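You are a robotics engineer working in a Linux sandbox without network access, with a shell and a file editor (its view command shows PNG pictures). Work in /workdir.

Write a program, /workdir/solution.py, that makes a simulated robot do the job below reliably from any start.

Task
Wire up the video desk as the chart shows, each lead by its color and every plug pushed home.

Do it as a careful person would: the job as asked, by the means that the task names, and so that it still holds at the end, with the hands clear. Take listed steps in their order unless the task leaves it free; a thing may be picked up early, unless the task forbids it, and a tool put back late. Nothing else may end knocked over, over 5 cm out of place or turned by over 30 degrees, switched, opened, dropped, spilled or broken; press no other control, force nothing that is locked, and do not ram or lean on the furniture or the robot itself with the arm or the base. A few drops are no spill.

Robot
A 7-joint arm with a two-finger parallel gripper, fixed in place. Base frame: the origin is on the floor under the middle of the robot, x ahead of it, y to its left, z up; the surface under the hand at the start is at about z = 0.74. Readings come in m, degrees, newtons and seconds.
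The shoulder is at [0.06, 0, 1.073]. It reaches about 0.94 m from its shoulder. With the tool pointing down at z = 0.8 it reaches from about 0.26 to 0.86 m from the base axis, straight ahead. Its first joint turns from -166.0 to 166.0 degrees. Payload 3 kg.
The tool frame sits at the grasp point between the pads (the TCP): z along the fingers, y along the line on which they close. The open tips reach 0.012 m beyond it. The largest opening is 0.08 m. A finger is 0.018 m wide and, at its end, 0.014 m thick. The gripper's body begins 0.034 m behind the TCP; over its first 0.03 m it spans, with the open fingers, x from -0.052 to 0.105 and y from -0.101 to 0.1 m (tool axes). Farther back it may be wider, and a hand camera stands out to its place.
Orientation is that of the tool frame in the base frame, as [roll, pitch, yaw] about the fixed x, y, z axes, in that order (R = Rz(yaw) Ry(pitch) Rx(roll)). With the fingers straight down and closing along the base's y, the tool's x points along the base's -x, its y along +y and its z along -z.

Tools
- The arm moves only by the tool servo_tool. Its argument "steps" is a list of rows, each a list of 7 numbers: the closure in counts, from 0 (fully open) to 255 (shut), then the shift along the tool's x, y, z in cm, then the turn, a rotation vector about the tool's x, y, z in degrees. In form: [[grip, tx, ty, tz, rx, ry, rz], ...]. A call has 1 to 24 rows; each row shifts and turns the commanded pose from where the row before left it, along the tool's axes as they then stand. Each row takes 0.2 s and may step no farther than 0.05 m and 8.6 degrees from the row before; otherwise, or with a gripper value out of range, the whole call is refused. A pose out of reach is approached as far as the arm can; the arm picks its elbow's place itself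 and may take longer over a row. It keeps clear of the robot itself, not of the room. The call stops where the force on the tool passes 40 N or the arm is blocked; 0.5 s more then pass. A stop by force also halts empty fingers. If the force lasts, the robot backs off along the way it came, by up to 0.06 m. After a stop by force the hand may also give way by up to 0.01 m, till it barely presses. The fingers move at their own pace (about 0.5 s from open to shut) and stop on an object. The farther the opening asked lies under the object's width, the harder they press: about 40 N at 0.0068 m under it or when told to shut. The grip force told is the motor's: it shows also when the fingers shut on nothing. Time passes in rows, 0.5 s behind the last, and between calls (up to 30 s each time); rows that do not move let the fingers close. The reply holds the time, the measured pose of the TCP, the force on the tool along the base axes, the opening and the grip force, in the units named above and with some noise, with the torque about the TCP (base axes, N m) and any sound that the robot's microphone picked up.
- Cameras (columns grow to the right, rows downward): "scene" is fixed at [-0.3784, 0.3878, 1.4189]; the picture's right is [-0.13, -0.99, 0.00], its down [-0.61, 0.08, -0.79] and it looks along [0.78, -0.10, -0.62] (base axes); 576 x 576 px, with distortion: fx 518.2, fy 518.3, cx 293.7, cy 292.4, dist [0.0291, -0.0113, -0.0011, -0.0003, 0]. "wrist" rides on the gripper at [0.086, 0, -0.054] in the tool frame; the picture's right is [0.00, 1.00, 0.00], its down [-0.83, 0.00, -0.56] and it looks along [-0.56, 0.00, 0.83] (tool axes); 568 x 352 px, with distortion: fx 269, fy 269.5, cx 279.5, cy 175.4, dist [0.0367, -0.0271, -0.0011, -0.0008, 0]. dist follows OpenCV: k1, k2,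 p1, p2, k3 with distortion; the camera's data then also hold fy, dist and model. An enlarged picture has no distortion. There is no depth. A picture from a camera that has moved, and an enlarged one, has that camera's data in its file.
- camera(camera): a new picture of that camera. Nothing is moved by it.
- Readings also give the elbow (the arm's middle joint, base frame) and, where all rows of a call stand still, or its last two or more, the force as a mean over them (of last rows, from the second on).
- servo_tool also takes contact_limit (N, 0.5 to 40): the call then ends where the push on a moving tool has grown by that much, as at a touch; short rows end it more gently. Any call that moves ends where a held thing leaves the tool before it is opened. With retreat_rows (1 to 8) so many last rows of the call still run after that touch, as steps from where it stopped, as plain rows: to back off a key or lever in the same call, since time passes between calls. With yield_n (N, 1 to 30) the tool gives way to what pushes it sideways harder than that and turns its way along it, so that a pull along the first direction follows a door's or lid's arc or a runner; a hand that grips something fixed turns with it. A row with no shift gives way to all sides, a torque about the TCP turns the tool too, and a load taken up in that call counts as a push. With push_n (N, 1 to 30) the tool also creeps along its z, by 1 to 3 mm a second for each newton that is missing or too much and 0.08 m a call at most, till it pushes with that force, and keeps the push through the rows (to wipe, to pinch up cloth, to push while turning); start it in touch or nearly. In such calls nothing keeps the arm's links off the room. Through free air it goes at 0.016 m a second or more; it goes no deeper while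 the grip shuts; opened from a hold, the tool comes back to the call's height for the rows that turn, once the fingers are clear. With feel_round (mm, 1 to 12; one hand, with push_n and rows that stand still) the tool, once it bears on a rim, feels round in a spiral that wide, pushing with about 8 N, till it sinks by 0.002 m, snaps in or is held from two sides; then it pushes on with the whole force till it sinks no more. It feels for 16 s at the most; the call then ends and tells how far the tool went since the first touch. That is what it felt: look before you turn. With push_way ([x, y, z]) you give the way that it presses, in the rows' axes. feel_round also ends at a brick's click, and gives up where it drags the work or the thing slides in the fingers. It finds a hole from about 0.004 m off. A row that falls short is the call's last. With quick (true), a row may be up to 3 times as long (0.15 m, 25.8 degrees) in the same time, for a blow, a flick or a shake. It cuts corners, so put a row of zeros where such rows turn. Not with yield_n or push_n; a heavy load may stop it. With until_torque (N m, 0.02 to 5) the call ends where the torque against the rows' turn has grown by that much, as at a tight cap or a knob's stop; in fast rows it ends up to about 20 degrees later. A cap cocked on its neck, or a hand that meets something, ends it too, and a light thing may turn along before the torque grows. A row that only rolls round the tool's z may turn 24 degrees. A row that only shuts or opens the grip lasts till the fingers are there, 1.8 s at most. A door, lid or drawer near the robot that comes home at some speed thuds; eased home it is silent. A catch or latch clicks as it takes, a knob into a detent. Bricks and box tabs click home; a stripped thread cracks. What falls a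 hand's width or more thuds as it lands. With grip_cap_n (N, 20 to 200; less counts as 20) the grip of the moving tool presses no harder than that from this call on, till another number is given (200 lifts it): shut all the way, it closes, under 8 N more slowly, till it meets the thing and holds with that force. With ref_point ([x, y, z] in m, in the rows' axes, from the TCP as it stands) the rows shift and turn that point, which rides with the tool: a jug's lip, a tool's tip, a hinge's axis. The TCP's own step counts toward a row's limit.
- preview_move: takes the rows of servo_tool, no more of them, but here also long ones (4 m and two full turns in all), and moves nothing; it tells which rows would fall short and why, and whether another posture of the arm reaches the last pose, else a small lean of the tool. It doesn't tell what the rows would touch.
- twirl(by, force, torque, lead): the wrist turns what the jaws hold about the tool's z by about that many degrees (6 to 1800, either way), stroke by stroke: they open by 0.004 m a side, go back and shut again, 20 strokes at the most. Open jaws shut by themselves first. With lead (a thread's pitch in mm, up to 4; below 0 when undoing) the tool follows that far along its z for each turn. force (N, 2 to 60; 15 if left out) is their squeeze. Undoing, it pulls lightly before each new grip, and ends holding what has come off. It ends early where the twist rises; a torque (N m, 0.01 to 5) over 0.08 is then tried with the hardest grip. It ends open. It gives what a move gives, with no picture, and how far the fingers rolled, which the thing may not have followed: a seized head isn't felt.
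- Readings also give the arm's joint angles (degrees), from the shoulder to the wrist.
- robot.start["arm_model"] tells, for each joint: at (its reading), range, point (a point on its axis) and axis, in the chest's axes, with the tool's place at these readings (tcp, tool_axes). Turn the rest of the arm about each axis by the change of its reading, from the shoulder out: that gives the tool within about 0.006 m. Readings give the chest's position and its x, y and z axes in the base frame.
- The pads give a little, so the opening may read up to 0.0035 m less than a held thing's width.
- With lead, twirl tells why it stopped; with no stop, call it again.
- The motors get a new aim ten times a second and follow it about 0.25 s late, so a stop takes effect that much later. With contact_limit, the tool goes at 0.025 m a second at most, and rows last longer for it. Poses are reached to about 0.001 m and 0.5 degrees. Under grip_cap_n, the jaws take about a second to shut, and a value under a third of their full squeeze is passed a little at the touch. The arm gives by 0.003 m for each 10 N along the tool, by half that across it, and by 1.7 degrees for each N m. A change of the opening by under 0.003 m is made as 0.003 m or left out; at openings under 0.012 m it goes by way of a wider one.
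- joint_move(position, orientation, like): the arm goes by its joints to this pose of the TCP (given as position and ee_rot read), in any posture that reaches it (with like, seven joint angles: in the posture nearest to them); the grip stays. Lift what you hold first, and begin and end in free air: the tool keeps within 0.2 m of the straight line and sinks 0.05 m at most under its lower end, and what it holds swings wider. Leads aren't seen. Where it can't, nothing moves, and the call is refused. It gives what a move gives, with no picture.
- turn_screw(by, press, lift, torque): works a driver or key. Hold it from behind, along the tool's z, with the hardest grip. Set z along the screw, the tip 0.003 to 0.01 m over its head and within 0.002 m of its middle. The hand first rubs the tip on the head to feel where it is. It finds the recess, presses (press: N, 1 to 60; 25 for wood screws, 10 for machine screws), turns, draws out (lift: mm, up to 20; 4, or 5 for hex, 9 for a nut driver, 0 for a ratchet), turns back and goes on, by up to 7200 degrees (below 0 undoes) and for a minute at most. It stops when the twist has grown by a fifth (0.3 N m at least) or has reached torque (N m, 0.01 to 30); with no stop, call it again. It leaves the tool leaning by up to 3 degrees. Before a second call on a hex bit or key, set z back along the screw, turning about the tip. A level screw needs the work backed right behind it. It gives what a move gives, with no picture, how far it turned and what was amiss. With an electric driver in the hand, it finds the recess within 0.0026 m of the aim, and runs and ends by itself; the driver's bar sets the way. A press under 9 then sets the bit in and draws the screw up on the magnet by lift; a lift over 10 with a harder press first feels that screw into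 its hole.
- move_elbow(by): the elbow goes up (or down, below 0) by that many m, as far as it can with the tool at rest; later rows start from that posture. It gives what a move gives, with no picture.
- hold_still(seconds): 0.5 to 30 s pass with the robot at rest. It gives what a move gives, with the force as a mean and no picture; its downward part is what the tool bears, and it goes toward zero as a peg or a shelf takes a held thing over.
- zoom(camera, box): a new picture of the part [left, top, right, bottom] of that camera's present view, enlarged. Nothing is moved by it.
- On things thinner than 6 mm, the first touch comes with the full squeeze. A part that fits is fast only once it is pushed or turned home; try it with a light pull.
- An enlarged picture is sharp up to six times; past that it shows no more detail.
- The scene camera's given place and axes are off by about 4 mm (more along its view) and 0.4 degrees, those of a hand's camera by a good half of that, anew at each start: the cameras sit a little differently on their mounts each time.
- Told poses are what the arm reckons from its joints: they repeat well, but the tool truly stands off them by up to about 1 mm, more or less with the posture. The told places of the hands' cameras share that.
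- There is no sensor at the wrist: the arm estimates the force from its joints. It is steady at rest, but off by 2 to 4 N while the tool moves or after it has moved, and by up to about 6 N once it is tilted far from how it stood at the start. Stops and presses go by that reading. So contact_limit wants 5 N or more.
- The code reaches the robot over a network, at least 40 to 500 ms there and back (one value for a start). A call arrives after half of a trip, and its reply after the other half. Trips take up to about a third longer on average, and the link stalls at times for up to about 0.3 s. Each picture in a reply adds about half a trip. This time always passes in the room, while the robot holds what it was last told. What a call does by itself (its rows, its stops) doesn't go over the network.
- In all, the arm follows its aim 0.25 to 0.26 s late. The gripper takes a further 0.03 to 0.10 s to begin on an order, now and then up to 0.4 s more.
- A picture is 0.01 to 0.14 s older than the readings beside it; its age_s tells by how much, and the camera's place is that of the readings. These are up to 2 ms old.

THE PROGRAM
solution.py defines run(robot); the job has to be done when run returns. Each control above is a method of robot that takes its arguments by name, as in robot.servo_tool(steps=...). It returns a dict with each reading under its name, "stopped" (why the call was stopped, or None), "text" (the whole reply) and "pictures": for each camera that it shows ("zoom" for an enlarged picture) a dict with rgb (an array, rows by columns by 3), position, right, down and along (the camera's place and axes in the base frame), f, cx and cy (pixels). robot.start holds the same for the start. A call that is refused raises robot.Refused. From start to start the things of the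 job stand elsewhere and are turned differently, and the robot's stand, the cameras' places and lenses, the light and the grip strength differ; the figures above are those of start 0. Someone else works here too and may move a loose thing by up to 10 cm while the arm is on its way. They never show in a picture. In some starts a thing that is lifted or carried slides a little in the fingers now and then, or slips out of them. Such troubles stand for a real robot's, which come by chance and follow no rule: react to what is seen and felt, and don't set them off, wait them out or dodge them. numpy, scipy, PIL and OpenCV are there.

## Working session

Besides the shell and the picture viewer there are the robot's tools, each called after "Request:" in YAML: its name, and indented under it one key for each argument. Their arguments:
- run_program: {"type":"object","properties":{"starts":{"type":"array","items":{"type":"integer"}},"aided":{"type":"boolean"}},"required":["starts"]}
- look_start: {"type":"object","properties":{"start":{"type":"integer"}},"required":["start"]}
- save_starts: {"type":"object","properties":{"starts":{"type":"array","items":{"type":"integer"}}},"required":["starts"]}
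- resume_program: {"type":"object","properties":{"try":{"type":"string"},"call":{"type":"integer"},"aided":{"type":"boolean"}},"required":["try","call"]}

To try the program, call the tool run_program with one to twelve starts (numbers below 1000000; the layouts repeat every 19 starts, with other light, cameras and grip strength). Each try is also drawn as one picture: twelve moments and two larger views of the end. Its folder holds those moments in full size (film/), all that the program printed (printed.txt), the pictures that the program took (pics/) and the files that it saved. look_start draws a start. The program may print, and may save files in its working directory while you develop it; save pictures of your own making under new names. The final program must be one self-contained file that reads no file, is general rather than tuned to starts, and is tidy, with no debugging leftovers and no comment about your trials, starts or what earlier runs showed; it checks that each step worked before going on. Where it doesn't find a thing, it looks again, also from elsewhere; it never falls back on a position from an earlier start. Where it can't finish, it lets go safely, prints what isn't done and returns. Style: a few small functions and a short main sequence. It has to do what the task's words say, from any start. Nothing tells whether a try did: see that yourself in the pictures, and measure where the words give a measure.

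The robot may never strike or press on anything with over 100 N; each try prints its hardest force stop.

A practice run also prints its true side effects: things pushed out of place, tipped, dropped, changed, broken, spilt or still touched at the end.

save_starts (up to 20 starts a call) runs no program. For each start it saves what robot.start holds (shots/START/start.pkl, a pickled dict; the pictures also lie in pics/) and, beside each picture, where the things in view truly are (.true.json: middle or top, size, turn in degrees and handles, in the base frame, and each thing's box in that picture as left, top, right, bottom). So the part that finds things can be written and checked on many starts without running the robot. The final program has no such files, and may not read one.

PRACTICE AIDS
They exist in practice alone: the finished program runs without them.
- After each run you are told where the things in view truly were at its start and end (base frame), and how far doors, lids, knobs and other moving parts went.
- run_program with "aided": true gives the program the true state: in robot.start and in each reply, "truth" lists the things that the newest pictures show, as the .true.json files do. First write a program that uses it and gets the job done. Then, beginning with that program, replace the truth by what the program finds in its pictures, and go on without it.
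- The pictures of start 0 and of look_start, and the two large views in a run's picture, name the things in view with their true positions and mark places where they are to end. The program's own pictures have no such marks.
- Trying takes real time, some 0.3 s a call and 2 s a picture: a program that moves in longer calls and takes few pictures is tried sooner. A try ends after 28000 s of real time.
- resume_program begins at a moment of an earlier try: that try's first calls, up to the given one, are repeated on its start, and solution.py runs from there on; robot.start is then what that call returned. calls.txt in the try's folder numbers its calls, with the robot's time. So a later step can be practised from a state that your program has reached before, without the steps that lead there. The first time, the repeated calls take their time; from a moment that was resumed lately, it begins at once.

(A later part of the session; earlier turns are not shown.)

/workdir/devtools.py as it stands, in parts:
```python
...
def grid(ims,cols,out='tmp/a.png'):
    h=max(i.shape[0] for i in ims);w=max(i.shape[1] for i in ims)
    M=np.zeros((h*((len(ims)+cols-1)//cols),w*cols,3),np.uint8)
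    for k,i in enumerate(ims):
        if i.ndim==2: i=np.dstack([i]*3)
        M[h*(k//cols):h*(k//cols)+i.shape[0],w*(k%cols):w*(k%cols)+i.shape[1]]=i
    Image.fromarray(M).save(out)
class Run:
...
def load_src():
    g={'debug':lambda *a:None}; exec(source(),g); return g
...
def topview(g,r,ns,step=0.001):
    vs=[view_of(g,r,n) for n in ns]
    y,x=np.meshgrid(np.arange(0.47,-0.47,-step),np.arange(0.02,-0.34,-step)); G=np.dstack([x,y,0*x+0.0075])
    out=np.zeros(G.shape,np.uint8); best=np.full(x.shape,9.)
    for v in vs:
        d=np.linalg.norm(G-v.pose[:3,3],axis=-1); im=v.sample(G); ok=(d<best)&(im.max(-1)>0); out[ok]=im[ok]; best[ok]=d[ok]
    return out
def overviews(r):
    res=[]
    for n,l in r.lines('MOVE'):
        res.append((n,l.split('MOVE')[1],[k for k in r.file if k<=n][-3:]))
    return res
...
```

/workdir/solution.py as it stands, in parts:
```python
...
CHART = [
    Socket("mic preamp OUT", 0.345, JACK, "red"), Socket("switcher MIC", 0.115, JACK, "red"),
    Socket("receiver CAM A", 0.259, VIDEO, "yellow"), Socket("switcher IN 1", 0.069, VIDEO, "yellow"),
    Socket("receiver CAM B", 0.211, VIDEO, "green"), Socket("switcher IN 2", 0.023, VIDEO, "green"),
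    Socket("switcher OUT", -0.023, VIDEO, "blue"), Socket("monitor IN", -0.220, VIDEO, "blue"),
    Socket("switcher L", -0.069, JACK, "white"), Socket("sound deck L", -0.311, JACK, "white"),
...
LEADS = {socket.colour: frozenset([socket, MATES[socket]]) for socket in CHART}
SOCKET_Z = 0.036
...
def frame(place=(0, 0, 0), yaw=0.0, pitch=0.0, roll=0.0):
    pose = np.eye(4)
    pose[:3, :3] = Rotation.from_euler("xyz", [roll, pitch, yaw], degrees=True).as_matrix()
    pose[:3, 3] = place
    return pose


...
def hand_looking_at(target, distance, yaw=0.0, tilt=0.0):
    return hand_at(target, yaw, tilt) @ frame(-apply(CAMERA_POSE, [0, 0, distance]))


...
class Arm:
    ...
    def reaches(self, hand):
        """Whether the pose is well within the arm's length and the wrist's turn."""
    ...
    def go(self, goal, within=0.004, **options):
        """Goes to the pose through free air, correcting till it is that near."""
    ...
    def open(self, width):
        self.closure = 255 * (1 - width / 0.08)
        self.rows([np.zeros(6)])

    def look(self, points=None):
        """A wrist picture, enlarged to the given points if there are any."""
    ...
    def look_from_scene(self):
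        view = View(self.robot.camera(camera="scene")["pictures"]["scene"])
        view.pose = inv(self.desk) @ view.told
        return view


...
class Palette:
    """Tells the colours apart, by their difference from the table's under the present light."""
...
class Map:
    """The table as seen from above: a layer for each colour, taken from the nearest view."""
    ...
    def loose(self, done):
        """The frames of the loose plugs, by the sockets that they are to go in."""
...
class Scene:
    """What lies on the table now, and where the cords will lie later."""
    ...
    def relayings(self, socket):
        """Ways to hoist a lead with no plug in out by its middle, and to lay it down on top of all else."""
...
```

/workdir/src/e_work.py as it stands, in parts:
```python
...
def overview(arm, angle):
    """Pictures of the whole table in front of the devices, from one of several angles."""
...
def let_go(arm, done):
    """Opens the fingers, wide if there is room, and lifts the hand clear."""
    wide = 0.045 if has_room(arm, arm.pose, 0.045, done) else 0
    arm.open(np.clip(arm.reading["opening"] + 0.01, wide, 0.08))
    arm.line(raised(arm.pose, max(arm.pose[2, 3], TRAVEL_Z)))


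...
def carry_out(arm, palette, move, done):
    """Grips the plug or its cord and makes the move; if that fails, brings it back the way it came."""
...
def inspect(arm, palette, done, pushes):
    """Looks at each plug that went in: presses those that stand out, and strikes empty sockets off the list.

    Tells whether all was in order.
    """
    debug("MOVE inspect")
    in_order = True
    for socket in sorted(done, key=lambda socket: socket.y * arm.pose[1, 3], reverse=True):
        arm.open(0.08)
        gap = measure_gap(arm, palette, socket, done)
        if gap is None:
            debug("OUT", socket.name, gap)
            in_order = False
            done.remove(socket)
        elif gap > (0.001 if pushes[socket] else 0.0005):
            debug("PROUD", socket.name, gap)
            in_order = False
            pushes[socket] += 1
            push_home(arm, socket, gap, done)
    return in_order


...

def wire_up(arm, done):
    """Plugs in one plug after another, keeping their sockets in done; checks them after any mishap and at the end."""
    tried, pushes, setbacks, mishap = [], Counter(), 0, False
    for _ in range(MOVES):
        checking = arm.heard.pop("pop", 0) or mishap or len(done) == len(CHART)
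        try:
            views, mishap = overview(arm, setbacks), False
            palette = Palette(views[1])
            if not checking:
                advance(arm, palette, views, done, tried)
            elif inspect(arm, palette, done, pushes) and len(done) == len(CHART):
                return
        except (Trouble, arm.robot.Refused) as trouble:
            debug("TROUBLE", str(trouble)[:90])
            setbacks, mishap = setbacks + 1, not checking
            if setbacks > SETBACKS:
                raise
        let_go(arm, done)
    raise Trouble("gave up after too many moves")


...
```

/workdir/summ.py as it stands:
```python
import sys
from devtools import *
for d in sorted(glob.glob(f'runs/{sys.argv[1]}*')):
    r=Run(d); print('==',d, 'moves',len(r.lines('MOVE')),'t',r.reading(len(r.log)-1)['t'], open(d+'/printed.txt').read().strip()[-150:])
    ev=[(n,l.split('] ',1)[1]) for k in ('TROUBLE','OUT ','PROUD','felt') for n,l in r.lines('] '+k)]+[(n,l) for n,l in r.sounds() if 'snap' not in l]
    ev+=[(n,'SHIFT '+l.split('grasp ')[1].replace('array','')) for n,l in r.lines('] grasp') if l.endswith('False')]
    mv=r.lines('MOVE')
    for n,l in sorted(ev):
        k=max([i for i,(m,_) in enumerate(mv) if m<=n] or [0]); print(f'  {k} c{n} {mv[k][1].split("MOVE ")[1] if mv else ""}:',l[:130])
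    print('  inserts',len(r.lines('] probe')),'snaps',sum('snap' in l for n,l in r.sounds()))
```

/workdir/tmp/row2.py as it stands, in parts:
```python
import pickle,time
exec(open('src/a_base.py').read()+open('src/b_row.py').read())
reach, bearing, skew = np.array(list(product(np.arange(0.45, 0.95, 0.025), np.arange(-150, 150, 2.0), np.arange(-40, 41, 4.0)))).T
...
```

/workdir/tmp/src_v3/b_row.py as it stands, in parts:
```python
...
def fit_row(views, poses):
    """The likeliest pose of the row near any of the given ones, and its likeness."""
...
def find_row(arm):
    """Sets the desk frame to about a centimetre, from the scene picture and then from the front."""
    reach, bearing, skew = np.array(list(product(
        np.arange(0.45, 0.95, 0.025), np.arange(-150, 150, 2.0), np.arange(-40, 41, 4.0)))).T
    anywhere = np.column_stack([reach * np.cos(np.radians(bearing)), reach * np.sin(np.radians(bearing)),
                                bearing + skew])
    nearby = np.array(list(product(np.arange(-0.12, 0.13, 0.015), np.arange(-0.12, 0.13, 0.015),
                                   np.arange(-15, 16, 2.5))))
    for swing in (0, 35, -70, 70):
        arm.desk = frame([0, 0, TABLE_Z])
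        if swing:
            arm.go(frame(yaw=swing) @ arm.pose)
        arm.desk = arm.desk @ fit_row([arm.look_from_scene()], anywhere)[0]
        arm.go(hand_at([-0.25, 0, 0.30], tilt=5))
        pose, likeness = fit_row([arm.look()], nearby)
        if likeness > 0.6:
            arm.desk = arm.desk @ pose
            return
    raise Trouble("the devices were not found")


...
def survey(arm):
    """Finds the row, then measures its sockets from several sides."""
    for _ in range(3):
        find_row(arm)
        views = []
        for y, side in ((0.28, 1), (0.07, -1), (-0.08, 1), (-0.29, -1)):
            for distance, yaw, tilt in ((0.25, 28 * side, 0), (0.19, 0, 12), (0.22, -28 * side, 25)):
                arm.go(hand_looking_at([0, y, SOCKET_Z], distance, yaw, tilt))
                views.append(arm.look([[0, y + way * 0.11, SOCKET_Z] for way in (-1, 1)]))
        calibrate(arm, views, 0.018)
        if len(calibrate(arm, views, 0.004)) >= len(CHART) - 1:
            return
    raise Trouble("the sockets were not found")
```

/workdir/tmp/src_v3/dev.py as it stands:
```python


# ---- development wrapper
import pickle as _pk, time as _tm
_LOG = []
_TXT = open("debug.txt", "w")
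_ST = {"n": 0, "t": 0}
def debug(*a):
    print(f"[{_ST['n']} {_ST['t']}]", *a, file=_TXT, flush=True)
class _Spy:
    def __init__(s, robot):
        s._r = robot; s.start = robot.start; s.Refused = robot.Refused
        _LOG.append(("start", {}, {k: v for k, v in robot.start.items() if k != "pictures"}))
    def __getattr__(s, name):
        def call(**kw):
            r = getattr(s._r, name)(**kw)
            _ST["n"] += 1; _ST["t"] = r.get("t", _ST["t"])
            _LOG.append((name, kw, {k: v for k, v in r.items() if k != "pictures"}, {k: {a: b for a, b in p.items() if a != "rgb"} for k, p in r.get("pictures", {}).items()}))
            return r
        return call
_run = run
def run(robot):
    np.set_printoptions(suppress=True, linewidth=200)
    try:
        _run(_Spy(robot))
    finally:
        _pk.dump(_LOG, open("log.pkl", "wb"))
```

```bash
cd /workdir; cp -r src tmp/src_v4; python3 - <<'E'
import re
p='src/b_row.py'; s=open(p).read()
s=s.replace('''    """Sets the desk frame to about a centimetre, from the scene picture and then from the front."""''','''    """Sets the desk frame to about a centimetre, with both cameras and then from the front."""''')
s=s.replace("fit_row([arm.look_from_scene()], anywhere)","fit_row([arm.look_from_scene(), arm.look()], anywhere)")
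s=s.replace('''                arm.go(hand_looking_at([0, y, SOCKET_Z], distance, yaw, tilt))
                views.append(arm.look([[0, y + way * 0.11, SOCKET_Z] for way in (-1, 1)]))
''','''                hand = hand_looking_at([0, y, SOCKET_Z], distance, yaw, tilt)
                if arm.reaches(hand):
                    arm.go(hand)
                    views.append(arm.look([[0, y + way * 0.11, SOCKET_Z] for way in (-1, 1)]))
''')
open(p,'w').write(s)
p='src/e_work.py'; s=open(p).read()
s=s.replace("elif gap > (0.001 if pushes[socket] else 0.0005):","elif gap > 0.0005 * (1 + min(pushes[socket], 2)):")
s=s.replace('''        wire_up(arm, done)
    except (Trouble, robot.Refused) as trouble:
        print(trouble)
        let_go(arm, done)
    missing = [socket.name for socket in CHART if socket not in done]
    print("Not plugged in: " + ", ".join(missing) if missing else "All plugs are home.")
''','''        wire_up(arm, done)
        print("All plugs are home.")
    except (Trouble, robot.Refused) as trouble:
        let_go(arm, done)
        empty = ", ".join(socket.name for socket in CHART if socket not in done)
        print(f"Not done: {trouble}. Empty sockets: {empty or 'none'}.")
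''')
open(p,'w').write(s)
E
cat > tmp/scr.py <<'E'

_wire_up = wire_up
def wire_up(arm, done):
    rng = np.random.default_rng(int(abs(arm.robot.start["position"][0]) * 1e4) + int(abs(arm.robot.start["position"][1]) * 1e4))
    colours = list(LEADS)
    for i in rng.permutation(6)[:5]:
        colour = colours[i]
        try:
            views = overview(arm, 0); palette = Palette(views[1]); table = Map(views, palette, [])
            scene = Scene(arm, table, table.loose([]), [], [])
            socket = next(s for s in CHART if s.colour == colour)
            def beds(*a):
                return [(0, frame([rng.uniform(-0.15, -0.09), 0.28 - 0.112 * i + rng.uniform(-0.09, 0.09), 0], rng.uniform(-35, 35))) for _ in range(20)]
            scene.beds = beds
            for move in scene.relayings(socket):
                debug("scramble", colour)
                carry_out(arm, palette, move, [])
        except Trouble as t:
            debug("scramble trouble", t)
        let_go(arm, [])
    debug("SCRAMBLED")
    _wire_up(arm, done)
E
cat src/[a-z]_*.py tmp/scr.py src/dev.py > solution.py; python3 -c "import ast;ast.parse(open('solution.py').read())"
```

```text
(no output)
```

Request:
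run_program:
  starts: [76,77,79,83]

```text
start 76: the program ran to its end; ended at 1419 s after 717 calls; force stops 0; side effects: none; picture: runs/028_start76/film.png
truly, at the start (base frame, m): red lead middle [0.047, 0.44, 0.743]; red jack plug middle [0.106, 0.553, 0.747], turned -43.0 degrees; red jack plug middle [0.154, 0.509, 0.747], turned -43.0 degrees; yellow lead middle [0.169, 0.433, 0.743]; yellow video plug middle [0.266, 0.501, 0.747], turned -71.0 degrees; yellow video plug middle [0.287, 0.439, 0.747], turned -71.0 degrees; green lead middle [0.284, 0.355, 0.743]; green video plug middle [0.378, 0.426, 0.747], turned -69.0 degrees; green video plug middle [0.401, 0.364, 0.747], turned -69.0 degrees; blue lead middle [0.368, 0.274, 0.743]; blue video plug middle [0.467, 0.338, 0.747], turned -73.0 degrees; blue video plug middle [0.486, 0.275, 0.747], turned -73.0 degrees; white lead middle [0.449, 0.076, 0.743]; white jack plug middle [0.531, 0.174, 0.747], turned -55.0 degrees; white jack plug middle [0.569, 0.12, 0.747], turned -55.0 degrees; orange lead middle [0.544, -0.074, 0.742]
truly, at the end (base frame, m): red lead middle [0.263, 0.485, 0.758]; red jack plug middle [0.257, 0.645, 0.776], turned -45.0 degrees; red jack plug middle [0.419, 0.483, 0.776], turned -45.0 degrees; yellow lead middle [0.306, 0.435, 0.758]; yellow video plug middle [0.31, 0.577, 0.776], turned -45.0 degrees; yellow video plug middle [0.444, 0.443, 0.776], turned -45.0 degrees; green lead middle [0.338, 0.401, 0.755]; green video plug middle [0.344, 0.543, 0.776], turned -45.0 degrees; green video plug middle [0.476, 0.41, 0.775], turned -45.0 degrees; blue lead middle [0.503, 0.239, 0.757]; blue video plug middle [0.509, 0.378, 0.776], turned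 -46.0 degrees; blue video plug middle [0.649, 0.239, 0.776], turned -46.0 degrees; white lead middle [0.559, 0.191, 0.756]; white jack plug middle [0.549, 0.353, 0.776], turned -45.0 degrees; white jack plug middle [0.72, 0.182, 0.776], turned -45.0 degrees; orange lead middle [0.592, 0.16, 0.763]
All plugs are home.

start 77: the program ran to its end; ended at 1373 s after 626 calls; force stops 0; side effects: none; picture: runs/028_start77/film.png
truly, at the start (base frame, m): red lead middle [0.446, 0.312, 0.743]; red jack plug middle [0.568, 0.276, 0.747], turned -122.0 degrees; red jack plug middle [0.534, 0.219, 0.747], turned -121.0 degrees; yellow lead middle [0.494, 0.125, 0.743]; yellow video plug middle [0.61, 0.15, 0.747], turned -94.0 degrees; yellow video plug middle [0.605, 0.084, 0.747], turned -94.0 degrees; green lead middle [0.552, -0.134, 0.743]; green video plug middle [0.66, -0.11, 0.747], turned -82.0 degrees; green video plug middle [0.668, -0.176, 0.747], turned -83.0 degrees; blue lead middle [0.455, -0.193, 0.743]; blue video plug middle [0.573, -0.186, 0.747], turned -102.0 degrees; blue video plug middle [0.558, -0.25, 0.747], turned -102.0 degrees; white lead middle [0.502, -0.332, 0.743]; white jack plug middle [0.628, -0.306, 0.747], turned -93.0 degrees; white jack plug middle [0.624, -0.372, 0.747], turned -93.0 degrees; orange lead middle [0.371, -0.381, 0.742]
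truly, at the end (base frame, m): red lead middle [0.578, 0.11, 0.759]; red jack plug middle [0.688, 0.225, 0.776], turned -90.0 degrees; red jack plug middle [0.688, -0.005, 0.776], turned -90.0 degrees; yellow lead middle [0.572, 0.044, 0.756]; yellow video plug middle [0.677, 0.139, 0.776], turned -90.0 degrees; yellow video plug middle [0.677, -0.051, 0.776], turned -90.0 degrees; green lead middle [0.573, 0.011, 0.76]; green video plug middle [0.677, 0.091, 0.776], turned -90.0 degrees; green video plug middle [0.677, -0.097, 0.776], turned -90.0 degrees; blue lead middle [0.573, -0.238, 0.758]; blue video plug middle [0.678, -0.143, 0.776], turned -90.0 degrees; blue video plug middle [0.678, -0.34, 0.776], turned -90.0 degrees; white lead middle [0.581, -0.313, 0.757]; white jack plug middle [0.688, -0.189, 0.776], turned -90.0 degrees; white jack plug middle [0.688, -0.431, 0.776], turned -90.0 degrees; orange lead middle [0.582, -0.358, 0.759]
All plugs are home.

start 79: the program ran to its end; ended at 1130 s after 596 calls; force stops 0; side effects: none; picture: runs/028_start79/film.png
truly, at the start (base frame, m): red lead middle [0.074, 0.476, 0.743]; red jack plug middle [0.116, 0.597, 0.747], turned -34.0 degrees; red jack plug middle [0.171, 0.561, 0.747], turned -35.0 degrees; yellow lead middle [0.188, 0.463, 0.743]; yellow video plug middle [0.291, 0.522, 0.747], turned -77.0 degrees; yellow video plug middle [0.306, 0.457, 0.747], turned -77.0 degrees; green lead middle [0.371, 0.339, 0.743]; green video plug middle [0.437, 0.437, 0.747], turned -50.0 degrees; green video plug middle [0.48, 0.387, 0.747], turned -50.0 degrees; blue lead middle [0.463, 0.184, 0.743]; blue video plug middle [0.479, 0.301, 0.747], turned -24.0 degrees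; blue video plug middle [0.54, 0.274, 0.747], turned -24.0 degrees; white lead middle [0.542, 0.075, 0.746]; white jack plug middle [0.564, 0.197, 0.747], turned -20.0 degrees; white jack plug middle [0.626, 0.174, 0.747], turned -20.0 degrees; orange lead middle [0.452, -0.016, 0.741]
truly, at the end (base frame, m): red lead middle [0.261, 0.485, 0.758]; red jack plug middle [0.419, 0.483, 0.776], turned -45.0 degrees; yellow lead middle [0.302, 0.437, 0.757]; yellow video plug middle [0.31, 0.577, 0.776], turned -45.0 degrees; yellow video plug middle [0.444, 0.443, 0.776], turned -45.0 degrees; green lead middle [0.333, 0.405, 0.756]; green video plug middle [0.344, 0.543, 0.776], turned -45.0 degrees; green video plug middle [0.477, 0.41, 0.776], turned -46.0 degrees; blue lead middle [0.504, 0.235, 0.759]; blue video plug middle [0.509, 0.378, 0.776], turned -45.0 degrees; blue video plug middle [0.649, 0.239, 0.776], turned -45.0 degrees; white lead middle [0.558, 0.191, 0.761]; white jack plug middle [0.549, 0.353, 0.776], turned -45.0 degrees; white jack plug middle [0.72, 0.182, 0.776], turned -45.0 degrees; orange lead middle [0.593, 0.16, 0.757]; orange jack plug middle [0.582, 0.32, 0.776], turned -45.0 degrees
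All plugs are home.

start 83: the program ran to its end; ended at 1230 s after 612 calls; force stops 0; side effects: none; picture: runs/028_start83/film.png
truly, at the start (base frame, m): red lead middle [0.077, 0.568, 0.743]; red jack plug middle [0.174, 0.652, 0.747], turned -64.0 degrees; red jack plug middle [0.203, 0.592, 0.747], turned -64.0 degrees; yellow lead middle [0.335, 0.372, 0.743]; yellow video plug middle [0.371, 0.485, 0.747], turned -34.0 degrees; yellow video plug middle [0.425, 0.448, 0.747], turned -34.0 degrees; green lead middle [0.324, 0.242, 0.744]; green video plug middle [0.345, 0.359, 0.748], turned -27.0 degrees; green video plug middle [0.404, 0.327, 0.747], turned -27.0 degrees; blue lead middle [0.395, 0.152, 0.744]; blue video plug middle [0.454, 0.254, 0.747], turned -46.0 degrees; blue video plug middle [0.5, 0.206, 0.748], turned -47.0 degrees; white lead middle [0.486, 0.179, 0.743]; white jack plug middle [0.581, 0.265, 0.747], turned -63.0 degrees; white jack plug middle [0.611, 0.207, 0.747], turned -63.0 degrees; orange lead middle [0.554, 0.034, 0.743]
truly, at the end (base frame, m): red lead middle [0.259, 0.488, 0.756]; red jack plug middle [0.257, 0.645, 0.776], turned -45.0 degrees; red jack plug middle [0.419, 0.483, 0.776], turned -45.0 degrees; yellow lead middle [0.302, 0.437, 0.757]; yellow video plug middle [0.31, 0.577, 0.776], turned -45.0 degrees; yellow video plug middle [0.444, 0.443, 0.776], turned -45.0 degrees; green lead middle [0.334, 0.405, 0.756]; green video plug middle [0.344, 0.543, 0.776], turned -45.0 degrees; green video plug middle [0.477, 0.41, 0.775], turned -45.0 degrees; blue lead middle [0.505, 0.235, 0.757]; blue video plug middle [0.51, 0.378, 0.776], turned -45.0 degrees; blue video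 plug middle [0.649, 0.238, 0.776], turned -45.0 degrees; white lead middle [0.56, 0.19, 0.759]; white jack plug middle [0.549, 0.353, 0.776], turned -45.0 degrees; white jack plug middle [0.72, 0.182, 0.776], turned -45.0 degrees; orange lead middle [0.592, 0.157, 0.76]
All plugs are home.
```

```bash
cd /workdir; python3 summ.py 028 | cut -c1-150; python3 - <<'E'
from devtools import *
g=load_src(); ims=[]
for s in (76,77,79,83):
    r=Run(f'028_start{s}'); n,name,ns=overviews(r)[0]; ims.append(topview(g,r,ns,0.0014))
grid(ims,2)
E
```

```text
== runs/028_start76 moves 22 t 1418.8 All plugs are home.
  0 c113 sound deck R: heard: thud
  1 c183 switcher MIC: SHIFT carry 1.3 2.47 [-0.133  0.137] 151 [ 0.07 -0.  ] False
  2 c205 switcher IN 1: SHIFT drag 1.69 8.68 [-0.166  0.195] 152 [-0.02  0.03] False
  3 c224 switcher IN 1: SHIFT drag 1.03 7.31 [-0.181  0.222] 154 [-0.03  0.03] False
  10 c414 switcher IN 1: SHIFT drag 1.79 4.39 [-0.203  0.227] 147 [-0.08  0.09] False
  12 c459 switcher IN 2: SHIFT drag 1.5 3.06 [-0.161 -0.007] 103 [0.01 0.08] False
  14 c508 switcher OUT: SHIFT drag 1.3 4.52 [-0.184  0.018] -93 [ 0.02 -0.1 ] False
  16 c555 switcher IN 2: SHIFT drag 1.53 3.85 [-0.098  0.019] 141 [-0.03  0.1 ] False
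  16 c559 switcher IN 2: TROUBLE the fingers met something
  18 c611 switcher IN 2: SHIFT drag 2.27 5.84 [-0.097 -0.008] 118 [-0.01  0.1 ] False
  inserts 12 snaps 12
== runs/028_start77 moves 18 t 1373.1 All plugs are home.
  0 c153 switcher IN 2: SHIFT drag 1.33 4.73 [-0.185 -0.041] 167 [-0.1  -0.01] False
  1 c173 sound deck L: SHIFT drag 4.49 8.46 [-0.168 -0.073] 171 [-0.1  -0.04] False
  2 c192 switcher MIC: SHIFT drag 1.5 2.83 [-0.116  0.168] -161 [-0.01 -0.04] False
  8 c348 mic preamp OUT: SHIFT relay 1.3 2.45 [-0.265  0.178] -138 [-0.03   0.072] False
  9 c373 switcher OUT: SHIFT relay 0.01 1.24 [-0.296  0.183] 156 [ 0.006 -0.147] False
  inserts 12 snaps 12
== runs/028_start79 moves 17 t 1130.1 All plugs are home.
  0 c147 switcher L: SHIFT drag 1.03 3.06 [-0.145 -0.21 ] -153 [-0.1  -0.05] False
  1 c166 switcher R: SHIFT drag 1.5 4.43 [-0.099 -0.22 ] 150 [-0.03  0.08] False
  5 c272 switcher IN 2: SHIFT drag 1.65 2.45 [-0.199  0.133] 161 [-0.05 -0.02] False
  11 c430 switcher L: SHIFT drag 0.0 2.79 [-0.164 -0.187] -129 [ 0.07 -0.08] False
  inserts 12 snaps 12
== runs/028_start83 moves 17 t 1230.1 All plugs are home.
  2 c216 switcher R: SHIFT drag 0.0 2.09 [-0.157 -0.24 ] -129 [-0.05 -0.06] False
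  5 c292 switcher IN 1: SHIFT drag 1.57 5.13 [-0.123  0.157] 157 [-0.04 -0.05] False
  11 c455 monitor IN: SHIFT drag 0.05 1.07 [-0.167 -0.21 ] 119 [0.07 0.01] False
  12 c474 switcher L: SHIFT drag 2.8 7.17 [-0.08  -0.141] -134 [-0.05  0.02] False
  inserts 12 snaps 12
```

View /workdir/tmp/a.png

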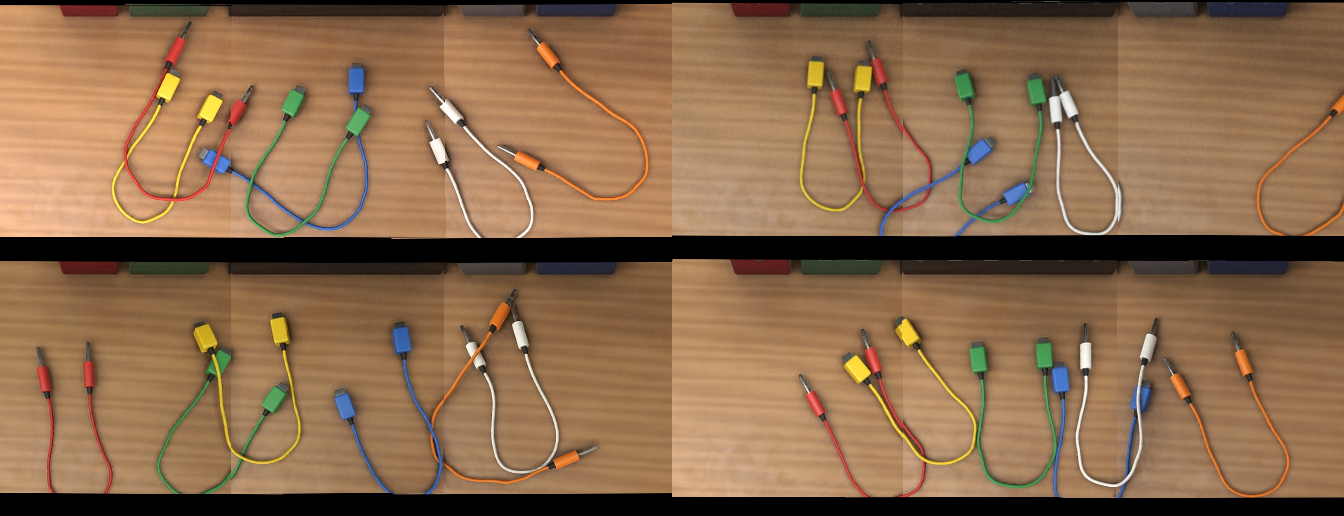

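Request:
run_program:
  starts: [80,81,82,84,85,86,87,88,89,90,91,92]

```text
start 80: the program ran to its end; ended at 1349 s after 595 calls; force stops 0; side effects: none; picture: runs/029_start80/film.png
truly, at the start (base frame, m): red lead middle [0.267, 0.498, 0.743]; red jack plug middle [0.362, 0.598, 0.747], turned -51.0 degrees; red jack plug middle [0.381, 0.53, 0.747], turned -59.0 degrees; yellow lead middle [0.333, 0.416, 0.743]; yellow video plug middle [0.414, 0.492, 0.747], turned -67.0 degrees; yellow video plug middle [0.453, 0.442, 0.747], turned -63.0 degrees; green lead middle [0.405, 0.286, 0.743]; green video plug middle [0.486, 0.372, 0.747], turned -60.0 degrees; green video plug middle [0.519, 0.315, 0.747], turned -60.0 degrees; blue lead middle [0.498, 0.196, 0.743]; blue video plug middle [0.582, 0.279, 0.747], turned -61.0 degrees; blue video plug middle [0.613, 0.222, 0.747], turned -61.0 degrees; white lead middle [0.631, 0.148, 0.743]; white jack plug middle [0.73, 0.23, 0.747], turned -65.0 degrees; white jack plug middle [0.757, 0.17, 0.747], turned -65.0 degrees; orange lead middle [0.85, -0.027, 0.743]
truly, at the end (base frame, m): red lead middle [0.4, 0.487, 0.76]; red jack plug middle [0.398, 0.645, 0.776], turned -45.0 degrees; red jack plug middle [0.561, 0.483, 0.776], turned -45.0 degrees; yellow lead middle [0.444, 0.436, 0.757]; yellow video plug middle [0.451, 0.577, 0.776], turned -45.0 degrees; yellow video plug middle [0.586, 0.443, 0.776], turned -45.0 degrees; green lead middle [0.475, 0.405, 0.757]; green video plug middle [0.485, 0.544, 0.776], turned -45.0 degrees; green video plug middle [0.618, 0.41, 0.776], turned -45.0 degrees; blue lead middle [0.647, 0.234, 0.757]; blue video plug middle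 [0.651, 0.378, 0.776], turned -45.0 degrees; blue video plug middle [0.79, 0.238, 0.776], turned -45.0 degrees; white lead middle [0.7, 0.193, 0.756]; white jack plug middle [0.691, 0.353, 0.776], turned -45.0 degrees; white jack plug middle [0.862, 0.182, 0.776], turned -45.0 degrees; orange lead middle [0.732, 0.159, 0.761]
All plugs are home.

start 81: the program ran to its end; ended at 1865 s after 1033 calls; force stops 0; side effects: none; picture: runs/029_start81/film.png
truly, at the start (base frame, m): red lead middle [0.244, 0.471, 0.743]; red jack plug middle [0.337, 0.559, 0.747], turned -32.0 degrees; yellow lead middle [0.461, 0.383, 0.743]; yellow video plug middle [0.525, 0.482, 0.747], turned -49.0 degrees; yellow video plug middle [0.568, 0.432, 0.747], turned -49.0 degrees; green lead middle [0.424, 0.286, 0.744]; green video plug middle [0.467, 0.396, 0.748], turned -37.0 degrees; green video plug middle [0.519, 0.356, 0.747], turned -38.0 degrees; blue lead middle [0.547, 0.296, 0.743]; blue video plug middle [0.641, 0.372, 0.747], turned -73.0 degrees; blue video plug middle [0.661, 0.309, 0.747], turned -73.0 degrees; white lead middle [0.687, 0.101, 0.743]; white jack plug middle [0.704, 0.215, 0.747], turned -9.0 degrees; white jack plug middle [0.769, 0.205, 0.747], turned -9.0 degrees; orange lead middle [0.65, -0.012, 0.743]; orange jack plug middle [0.756, 0.06, 0.747], turned -71.0 degrees
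truly, at the end (base frame, m): red lead middle [0.399, 0.489, 0.758]; red jack plug middle [0.561, 0.483, 0.776], turned -45.0 degrees; yellow lead middle [0.442, 0.438, 0.757]; yellow video plug middle [0.586, 0.443, 0.776], turned -45.0 degrees; green lead middle [0.48, 0.4, 0.756]; green video plug middle [0.618, 0.41, 0.775], turned -45.0 degrees; blue lead middle [0.678, 0.219, 0.756]; blue video plug middle [0.651, 0.376, 0.775], turned -41.0 degrees; blue video plug middle [0.789, 0.238, 0.776], turned -46.0 degrees; white lead middle [0.693, 0.2, 0.761]; white jack plug middle [0.691, 0.353, 0.776], turned -45.0 degrees; white jack plug middle [0.862, 0.182, 0.776], turned -45.0 degrees; orange lead middle [0.734, 0.158, 0.758]; orange jack plug middle [0.723, 0.32, 0.776], turned -45.0 degrees; orange jack plug middle [0.896, 0.148, 0.776], turned -46.0 degrees; wiring chart middle [0.887, 0.518, 0.918], turned -39.0 degrees
All plugs are home.

start 82: the program ran to its end; ended at 1242 s after 589 calls; force stops 1, the hardest at 40 N; side effects: none; picture: runs/029_start82/film.png
truly, at the start (base frame, m): red lead middle [0.053, 0.519, 0.743]; red jack plug middle [0.162, 0.587, 0.747], turned -73.0 degrees; red jack plug middle [0.181, 0.525, 0.747], turned -73.0 degrees; yellow lead middle [0.329, 0.432, 0.743]; yellow video plug middle [0.367, 0.515, 0.747], turned -13.0 degrees; yellow video plug middle [0.432, 0.5, 0.747], turned -13.0 degrees; green lead middle [0.299, 0.339, 0.743]; green video plug middle [0.39, 0.413, 0.747], turned -67.0 degrees; green video plug middle [0.416, 0.352, 0.747], turned -67.0 degrees; blue lead middle [0.453, 0.302, 0.743]; blue video plug middle [0.473, 0.424, 0.747], turned -35.0 degrees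; blue video plug middle [0.527, 0.386, 0.747], turned -35.0 degrees; white lead middle [0.56, 0.124, 0.743]; white jack plug middle [0.581, 0.25, 0.747], turned -23.0 degrees; white jack plug middle [0.641, 0.224, 0.747], turned -24.0 degrees; orange lead middle [0.622, 0.041, 0.743]
truly, at the end (base frame, m): red lead middle [0.296, 0.522, 0.76]; red jack plug middle [0.292, 0.681, 0.776], turned -45.0 degrees; red jack plug middle [0.455, 0.518, 0.776], turned -45.0 degrees; yellow lead middle [0.326, 0.492, 0.756]; yellow video plug middle [0.345, 0.613, 0.776], turned -44.0 degrees; yellow video plug middle [0.48, 0.478, 0.776], turned -45.0 degrees; green lead middle [0.371, 0.438, 0.757]; green video plug middle [0.379, 0.579, 0.776], turned -45.0 degrees; green video plug middle [0.512, 0.446, 0.776], turned -45.0 degrees; blue lead middle [0.548, 0.264, 0.757]; blue video plug middle [0.545, 0.413, 0.776], turned -45.0 degrees; blue video plug middle [0.684, 0.274, 0.776], turned -46.0 degrees; white lead middle [0.598, 0.224, 0.757]; white jack plug middle [0.585, 0.388, 0.776], turned -45.0 degrees; white jack plug middle [0.756, 0.217, 0.776], turned -45.0 degrees; orange lead middle [0.627, 0.196, 0.755]
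All plugs are home.

start 84: the program ran to its end; ended at 1193 s after 615 calls; force stops 0; side effects: none; picture: runs/029_start84/film.png
truly, at the start (base frame, m): red lead middle [0.161, 0.506, 0.743]; red jack plug middle [0.265, 0.58, 0.747], turned -70.0 degrees; red jack plug middle [0.288, 0.518, 0.747], turned -70.0 degrees; yellow lead middle [0.279, 0.238, 0.742]; yellow video plug middle [0.325, 0.346, 0.747], turned -39.0 degrees; yellow video plug middle [0.376, 0.305, 0.747], turned -39.0 degrees; green lead middle [0.282, 0.447, 0.743]; green video plug middle [0.381, 0.511, 0.747], turned -74.0 degrees; green video plug middle [0.4, 0.448, 0.747], turned -74.0 degrees; blue lead middle [0.546, 0.194, 0.743]; blue video plug middle [0.563, 0.311, 0.747], turned -24.0 degrees; blue video plug middle [0.623, 0.283, 0.747], turned -24.0 degrees; white lead middle [0.536, 0.094, 0.744]; white jack plug middle [0.618, 0.194, 0.747], turned -55.0 degrees; white jack plug middle [0.656, 0.139, 0.747], turned -54.0 degrees; orange lead middle [0.616, -0.029, 0.743]
truly, at the end (base frame, m): red lead middle [0.332, 0.484, 0.762]; red jack plug middle [0.327, 0.646, 0.776], turned -45.0 degrees; red jack plug middle [0.49, 0.483, 0.776], turned -45.0 degrees; yellow lead middle [0.383, 0.43, 0.758]; yellow video plug middle [0.381, 0.577, 0.776], turned -44.0 degrees; yellow video plug middle [0.515, 0.443, 0.776], turned -45.0 degrees; green lead middle [0.398, 0.415, 0.756]; green video plug middle [0.415, 0.544, 0.776], turned -45.0 degrees; green video plug middle [0.548, 0.41, 0.776], turned -45.0 degrees; blue lead middle [0.57, 0.243, 0.757]; blue video plug middle [0.58, 0.378, 0.775], turned -46.0 degrees; blue video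 plug middle [0.719, 0.239, 0.776], turned -46.0 degrees; white lead middle [0.631, 0.191, 0.756]; white jack plug middle [0.62, 0.353, 0.776], turned -45.0 degrees; white jack plug middle [0.791, 0.182, 0.776], turned -45.0 degrees; orange lead middle [0.661, 0.162, 0.756]
All plugs are home.

start 85: the program ran to its end; ended at 631 s after 333 calls; force stops 0; side effects: none; picture: runs/029_start85/film.png
truly, at the start (base frame, m): red lead middle [0.291, 0.267, 0.743]; red jack plug middle [0.419, 0.256, 0.747], turned -110.0 degrees; red jack plug middle [0.396, 0.194, 0.747], turned -110.0 degrees; yellow lead middle [0.38, 0.1, 0.743]; yellow video plug middle [0.498, 0.095, 0.747], turned -109.0 degrees; yellow video plug middle [0.477, 0.033, 0.747], turned -109.0 degrees; green lead middle [0.444, -0.009, 0.743]; green video plug middle [0.566, -0.009, 0.747], turned -112.0 degrees; green video plug middle [0.54, -0.07, 0.747], turned -112.0 degrees; blue lead middle [0.404, -0.183, 0.743]; blue video plug middle [0.521, -0.168, 0.747], turned -99.0 degrees; blue video plug middle [0.511, -0.233, 0.747], turned -99.0 degrees; white lead middle [0.352, -0.376, 0.743]; white jack plug middle [0.462, -0.31, 0.747], turned -74.0 degrees; white jack plug middle [0.481, -0.374, 0.747], turned -74.0 degrees; orange lead middle [0.315, -0.47, 0.743]
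truly, at the end (base frame, m): red lead middle [0.35, 0.198, 0.744]; red jack plug middle [0.403, 0.302, 0.748], turned -61.0 degrees; red jack plug middle [0.515, 0.184, 0.748], turned -88.0 degrees; yellow lead middle [0.38, 0.1, 0.743]; yellow video plug middle [0.498, 0.095, 0.747], turned -109.0 degrees; yellow video plug middle [0.477, 0.033, 0.747], turned -109.0 degrees; green lead middle [0.372, -0.016, 0.743]; green video plug middle [0.476, 0.01, 0.747], turned -105.0 degrees; green video plug middle [0.493, -0.045, 0.747], turned -99.0 degrees; blue lead middle [0.419, -0.093, 0.752]; blue video plug middle [0.577, -0.143, 0.775], turned -90.0 degrees; blue video plug middle [0.36, -0.194, 0.747], turned -177.0 degrees; white lead middle [0.334, -0.557, 0.743]; white jack plug middle [0.355, -0.426, 0.748], turned -29.0 degrees; white jack plug middle [0.438, -0.474, 0.748], turned -32.0 degrees; orange lead middle [0.376, -0.284, 0.743]
Not done: the arm does not get there. Empty sockets: mic preamp OUT, switcher MIC, receiver CAM A, switcher IN 1, receiver CAM B, switcher IN 2, monitor IN, switcher L, sound deck L, switcher R, sound deck R.

start 86: the program ran to its end; ended at 2123 s after 1254 calls; force stops 2, the hardest at 41 N; side effects: none; picture: runs/029_start86/film.png
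truly, at the start (base frame, m): red lead middle [0.186, 0.527, 0.743]; red jack plug middle [0.285, 0.609, 0.747], turned -65.0 degrees; red jack plug middle [0.312, 0.549, 0.747], turned -65.0 degrees; yellow lead middle [0.34, 0.429, 0.743]; yellow video plug middle [0.4, 0.531, 0.747], turned -47.0 degrees; yellow video plug middle [0.445, 0.483, 0.747], turned -47.0 degrees; green lead middle [0.485, 0.36, 0.743]; green video plug middle [0.515, 0.475, 0.747], turned -31.0 degrees; green video plug middle [0.572, 0.441, 0.747], turned -31.0 degrees; blue lead middle [0.494, 0.187, 0.743]; blue video plug middle [0.555, 0.288, 0.747], turned -47.0 degrees; blue video plug middle [0.6, 0.239, 0.747], turned -47.0 degrees; white lead middle [0.63, 0.057, 0.743]; white jack plug middle [0.662, 0.182, 0.747], turned -29.0 degrees; white jack plug middle [0.719, 0.149, 0.747], turned -29.0 degrees; orange lead middle [0.748, -0.039, 0.743]
truly, at the end (base frame, m): red lead middle [0.401, 0.488, 0.757]; red jack plug middle [0.398, 0.645, 0.776], turned -45.0 degrees; red jack plug middle [0.561, 0.483, 0.776], turned -45.0 degrees; yellow lead middle [0.443, 0.437, 0.757]; yellow video plug middle [0.451, 0.577, 0.776], turned -45.0 degrees; yellow video plug middle [0.586, 0.443, 0.776], turned -45.0 degrees; green lead middle [0.479, 0.401, 0.756]; green video plug middle [0.485, 0.543, 0.776], turned -45.0 degrees; green video plug middle [0.618, 0.41, 0.776], turned -45.0 degrees; blue lead middle [0.664, 0.226, 0.759]; blue video plug middle [0.651, 0.377, 0.775], turned -44.0 degrees; blue video plug middle [0.79, 0.238, 0.776], turned -45.0 degrees; white lead middle [0.699, 0.196, 0.758]; white jack plug middle [0.691, 0.353, 0.776], turned -45.0 degrees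; white jack plug middle [0.862, 0.182, 0.776], turned -45.0 degrees; orange lead middle [0.745, 0.156, 0.764]
All plugs are home.

start 87: the program ran to its end; ended at 1240 s after 640 calls; force stops 1, the hardest at 40 N; side effects: none; picture: runs/029_start87/film.png
truly, at the start (base frame, m): red lead middle [0.063, 0.654, 0.743]; red jack plug middle [0.132, 0.762, 0.747], turned -47.0 degrees; red jack plug middle [0.177, 0.714, 0.747], turned -47.0 degrees; yellow lead middle [0.114, 0.56, 0.743]; yellow video plug middle [0.215, 0.622, 0.747], turned -75.0 degrees; yellow video plug middle [0.232, 0.558, 0.747], turned -75.0 degrees; green lead middle [0.211, 0.464, 0.743]; green video plug middle [0.298, 0.543, 0.747], turned -64.0 degrees; green video plug middle [0.327, 0.484, 0.747], turned -64.0 degrees; blue lead middle [0.326, 0.338, 0.743]; blue video plug middle [0.39, 0.438, 0.747], turned -49.0 degrees; blue video plug middle [0.433, 0.388, 0.747], turned -49.0 degrees; white lead middle [0.436, 0.244, 0.743]; white jack plug middle [0.476, 0.366, 0.747], turned -33.0 degrees; white jack plug middle [0.531, 0.331, 0.747], turned -33.0 degrees; orange lead middle [0.661, 0.099, 0.743]
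truly, at the end (base frame, m): red lead middle [0.19, 0.628, 0.757]; red jack plug middle [0.186, 0.787, 0.776], turned -45.0 degrees; red jack plug middle [0.348, 0.624, 0.776], turned -45.0 degrees; yellow lead middle [0.23, 0.579, 0.756]; yellow video plug middle [0.239, 0.719, 0.776], turned -45.0 degrees; yellow video plug middle [0.373, 0.585, 0.776], turned -45.0 degrees; green lead middle [0.265, 0.543, 0.758]; green video plug middle [0.273, 0.685, 0.776], turned -45.0 degrees; green video plug middle [0.406, 0.552, 0.776], turned -45.0 degrees; blue lead middle [0.436, 0.375, 0.757]; blue video plug middle [0.439, 0.519, 0.776], turned -45.0 degrees; blue video plug middle [0.578, 0.38, 0.776], turned -45.0 degrees; white lead middle [0.489, 0.331, 0.762]; white jack plug middle [0.479, 0.494, 0.776], turned -45.0 degrees; white jack plug middle [0.65, 0.323, 0.776], turned -45.0 degrees; orange lead middle [0.52, 0.302, 0.757]
All plugs are home.

start 88: the program ran to its end; ended at 1154 s after 601 calls; force stops 0; side effects: none; picture: runs/029_start88/film.png
truly, at the start (base frame, m): red lead middle [0.331, 0.175, 0.743]; red jack plug middle [0.415, 0.272, 0.747], turned -56.0 degrees; red jack plug middle [0.452, 0.217, 0.747], turned -56.0 degrees; yellow lead middle [0.41, 0.092, 0.743]; yellow video plug middle [0.518, 0.14, 0.747], turned -82.0 degrees; yellow video plug middle [0.527, 0.075, 0.747], turned -82.0 degrees; green lead middle [0.398, -0.046, 0.743]; green video plug middle [0.501, 0.012, 0.747], turned -77.0 degrees; green video plug middle [0.516, -0.052, 0.747], turned -77.0 degrees; blue lead middle [0.433, -0.166, 0.743]; blue video plug middle [0.551, -0.162, 0.747], turned -104.0 degrees; blue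 video plug middle [0.535, -0.226, 0.747], turned -104.0 degrees; white lead middle [0.424, -0.397, 0.743]; white jack plug middle [0.511, -0.303, 0.747], turned -57.0 degrees; white jack plug middle [0.546, -0.358, 0.747], turned -57.0 degrees; orange lead middle [0.41, -0.585, 0.743]
truly, at the end (base frame, m): red lead middle [0.478, 0.108, 0.76]; red jack plug middle [0.588, 0.225, 0.776], turned -90.0 degrees; red jack plug middle [0.588, -0.005, 0.776], turned -90.0 degrees; yellow lead middle [0.472, 0.046, 0.756]; yellow video plug middle [0.577, 0.139, 0.776], turned -90.0 degrees; yellow video plug middle [0.577, -0.051, 0.776], turned -90.0 degrees; green lead middle [0.473, -0.005, 0.756]; green video plug middle [0.577, 0.091, 0.776], turned -90.0 degrees; green video plug middle [0.577, -0.097, 0.776], turned -90.0 degrees; blue lead middle [0.473, -0.241, 0.758]; blue video plug middle [0.577, -0.143, 0.776], turned -89.0 degrees; blue video plug middle [0.577, -0.34, 0.776], turned -90.0 degrees; white lead middle [0.482, -0.313, 0.756]; white jack plug middle [0.588, -0.189, 0.776], turned -90.0 degrees; white jack plug middle [0.588, -0.431, 0.776], turned -90.0 degrees; orange lead middle [0.481, -0.358, 0.757]
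All plugs are home.

start 89: the program ran to its end; ended at 251 s after 201 calls; force stops 0; side effects: none; picture: runs/029_start89/film.png
truly, at the start (base frame, m): red lead middle [0.439, -0.066, 0.743]; red jack plug middle [0.531, -0.155, 0.747], turned -149.0 degrees; red jack plug middle [0.475, -0.189, 0.747], turned -149.0 degrees; yellow lead middle [0.338, -0.25, 0.743]; yellow video plug middle [0.453, -0.28, 0.747], turned -121.0 degrees; yellow video plug middle [0.419, -0.336, 0.747], turned -121.0 degrees; green lead middle [0.27, -0.36, 0.743]; green video plug middle [0.363, -0.433, 0.747], turned -144.0 degrees; green video plug middle [0.31, -0.471, 0.747], turned -144.0 degrees; blue lead middle [0.059, -0.438, 0.743]; blue video plug middle [0.182, -0.44, 0.747], turned -104.0 degrees; blue video plug middle [0.153, -0.493, 0.747], turned -103.0 degrees; white lead middle [0.046, -0.533, 0.744]; white jack plug middle [0.149, -0.606, 0.747], turned -138.0 degrees; white jack plug middle [0.114, -0.637, 0.747], turned -133.0 degrees; orange lead middle [-0.069, -0.656, 0.743]
truly, at the end (base frame, m): red lead middle [0.439, -0.066, 0.743]; red jack plug middle [0.531, -0.155, 0.747], turned -149.0 degrees; red jack plug middle [0.475, -0.189, 0.747], turned -149.0 degrees; yellow lead middle [0.338, -0.25, 0.743]; yellow video plug middle [0.453, -0.28, 0.747], turned -121.0 degrees; yellow video plug middle [0.419, -0.336, 0.747], turned -121.0 degrees; green lead middle [0.244, -0.265, 0.744]; green video plug middle [0.344, -0.326, 0.748], turned -142.0 degrees; green video plug middle [0.277, -0.386, 0.747], turned -148.0 degrees; blue lead middle [0.059, -0.438, 0.743]; blue video plug middle [0.182, -0.44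, 0.747], turned -104.0 degrees; blue video plug middle [0.153, -0.493, 0.747], turned -103.0 degrees; white lead middle [0.046, -0.533, 0.744]; white jack plug middle [0.149, -0.606, 0.747], turned -138.0 degrees; white jack plug middle [0.114, -0.637, 0.747], turned -133.0 degrees; orange lead middle [-0.069, -0.656, 0.743]
Not done: the arm does not get there. Empty sockets: mic preamp OUT, switcher MIC, receiver CAM A, switcher IN 1, receiver CAM B, switcher IN 2, switcher OUT, monitor IN, switcher L, sound deck L, switcher R, sound deck R.

start 90: the program ran to its end; ended at 1628 s after 805 calls; force stops 0; side effects: none; picture: runs/029_start90/film.png
truly, at the start (base frame, m): red lead middle [0.193, 0.464, 0.743]; red jack plug middle [0.268, 0.565, 0.747], turned -48.0 degrees; red jack plug middle [0.312, 0.516, 0.747], turned -48.0 degrees; yellow lead middle [0.226, 0.316, 0.743]; yellow video plug middle [0.244, 0.433, 0.747], turned -25.0 degrees; yellow video plug middle [0.304, 0.405, 0.747], turned -25.0 degrees; green lead middle [0.484, 0.227, 0.744]; green video plug middle [0.542, 0.331, 0.748], turned -44.0 degrees; green video plug middle [0.587, 0.283, 0.747], turned -46.0 degrees; blue lead middle [0.443, 0.258, 0.744]; blue video plug middle [0.425, 0.374, 0.747], turned -8.0 degrees; blue video plug middle [0.491, 0.366, 0.747], turned -7.0 degrees; white lead middle [0.557, 0.04, 0.743]; white jack plug middle [0.603, 0.16, 0.747], turned -36.0 degrees; white jack plug middle [0.656, 0.121, 0.747], turned -36.0 degrees; orange lead middle [0.566, -0.07, 0.743]
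truly, at the end (base frame, m): red lead middle [0.296, 0.451, 0.756]; red jack plug middle [0.292, 0.61, 0.776], turned -44.0 degrees; red jack plug middle [0.455, 0.448, 0.776], turned -45.0 degrees; yellow lead middle [0.338, 0.4, 0.761]; yellow video plug middle [0.345, 0.542, 0.777], turned -45.0 degrees; yellow video plug middle [0.48, 0.407, 0.776], turned -45.0 degrees; green lead middle [0.373, 0.365, 0.758]; green video plug middle [0.379, 0.508, 0.776], turned -44.0 degrees; green video plug middle [0.512, 0.375, 0.776], turned -45.0 degrees; blue lead middle [0.529, 0.214, 0.758]; blue video plug middle [0.544, 0.343, 0.776], turned -47.0 degrees; blue video plug middle [0.682, 0.204, 0.776], turned -49.0 degrees; white lead middle [0.594, 0.157, 0.756]; white jack plug middle [0.585, 0.317, 0.776], turned -45.0 degrees; white jack plug middle [0.756, 0.146, 0.776], turned -45.0 degrees; orange lead middle [0.627, 0.124, 0.759]
All plugs are home.

start 91: the program ran to its end; ended at 1513 s after 750 calls; force stops 0; side effects: none; picture: runs/029_start91/film.png
truly, at the start (base frame, m): red lead middle [0.244, 0.447, 0.743]; red jack plug middle [0.295, 0.538, 0.747], turned -19.0 degrees; red jack plug middle [0.357, 0.516, 0.747], turned -19.0 degrees; yellow lead middle [0.266, 0.303, 0.744]; yellow video plug middle [0.338, 0.398, 0.748], turned -54.0 degrees; yellow video plug middle [0.376, 0.343, 0.747], turned -53.0 degrees; green lead middle [0.323, 0.402, 0.743]; green video plug middle [0.421, 0.468, 0.747], turned -72.0 degrees; green video plug middle [0.441, 0.405, 0.747], turned -72.0 degrees; blue lead middle [0.541, 0.217, 0.743]; blue video plug middle [0.584, 0.327, 0.747], turned -37.0 degrees; blue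 video plug middle [0.636, 0.287, 0.747], turned -37.0 degrees; white lead middle [0.522, 0.099, 0.744]; white jack plug middle [0.57, 0.218, 0.748], turned -37.0 degrees; white jack plug middle [0.623, 0.178, 0.747], turned -37.0 degrees; orange lead middle [0.662, -0.044, 0.743]
truly, at the end (base frame, m): red lead middle [0.389, 0.463, 0.764]; red jack plug middle [0.525, 0.448, 0.776], turned -45.0 degrees; red jack plug middle [0.363, 0.61, 0.776], turned -44.0 degrees; yellow lead middle [0.409, 0.399, 0.763]; yellow video plug middle [0.55, 0.408, 0.776], turned 135.0 degrees; yellow video plug middle [0.416, 0.542, 0.776], turned 135.0 degrees; green lead middle [0.441, 0.367, 0.757]; green video plug middle [0.45, 0.508, 0.776], turned -44.0 degrees; green video plug middle [0.583, 0.375, 0.776], turned -45.0 degrees; blue lead middle [0.614, 0.198, 0.757]; blue video plug middle [0.616, 0.342, 0.776], turned -45.0 degrees; blue video plug middle [0.755, 0.203, 0.776], turned -45.0 degrees; white lead middle [0.664, 0.158, 0.758]; white jack plug middle [0.656, 0.317, 0.776], turned -45.0 degrees; white jack plug middle [0.827, 0.146, 0.776], turned -45.0 degrees; orange lead middle [0.698, 0.124, 0.758]
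All plugs are home.

start 92: the program ran to its end; ended at 1252 s after 561 calls; force stops 0; side effects: none; picture: runs/029_start92/film.png
truly, at the start (base frame, m): red lead middle [0.156, 0.55, 0.743]; red jack plug middle [0.187, 0.674, 0.747], turned -29.0 degrees; red jack plug middle [0.245, 0.642, 0.747], turned -29.0 degrees; yellow lead middle [0.201, 0.449, 0.743]; yellow video plug middle [0.294, 0.523, 0.747], turned -68.0 degrees; yellow video plug middle [0.319, 0.458, 0.747], turned -65.0 degrees; green lead middle [0.296, 0.428, 0.744]; green video plug middle [0.385, 0.504, 0.747], turned -66.0 degrees; green video plug middle [0.413, 0.444, 0.747], turned -70.0 degrees; blue lead middle [0.42, 0.302, 0.743]; blue video plug middle [0.526, 0.355, 0.747], turned -79.0 degrees; blue video plug middle [0.538, 0.29, 0.747], turned -79.0 degrees; white lead middle [0.493, 0.116, 0.743]; white jack plug middle [0.575, 0.215, 0.747], turned -55.0 degrees; white jack plug middle [0.613, 0.161, 0.747], turned -55.0 degrees; orange lead middle [0.603, 0.065, 0.743]
truly, at the end (base frame, m): red lead middle [0.294, 0.523, 0.759]; red jack plug middle [0.292, 0.681, 0.776], turned -45.0 degrees; red jack plug middle [0.455, 0.518, 0.776], turned -45.0 degrees; yellow lead middle [0.337, 0.472, 0.758]; yellow video plug middle [0.345, 0.613, 0.776], turned -45.0 degrees; yellow video plug middle [0.48, 0.478, 0.776], turned -45.0 degrees; green lead middle [0.371, 0.439, 0.757]; green video plug middle [0.379, 0.579, 0.776], turned -45.0 degrees; green video plug middle [0.512, 0.446, 0.776], turned -45.0 degrees; blue lead middle [0.541, 0.269, 0.758]; blue video plug middle [0.545, 0.413, 0.776], turned -44.0 degrees; blue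 video plug middle [0.684, 0.274, 0.776], turned -46.0 degrees; white lead middle [0.596, 0.226, 0.756]; white jack plug middle [0.585, 0.388, 0.776], turned -45.0 degrees; white jack plug middle [0.756, 0.217, 0.776], turned -45.0 degrees; orange lead middle [0.626, 0.195, 0.759]
All plugs are home.
```

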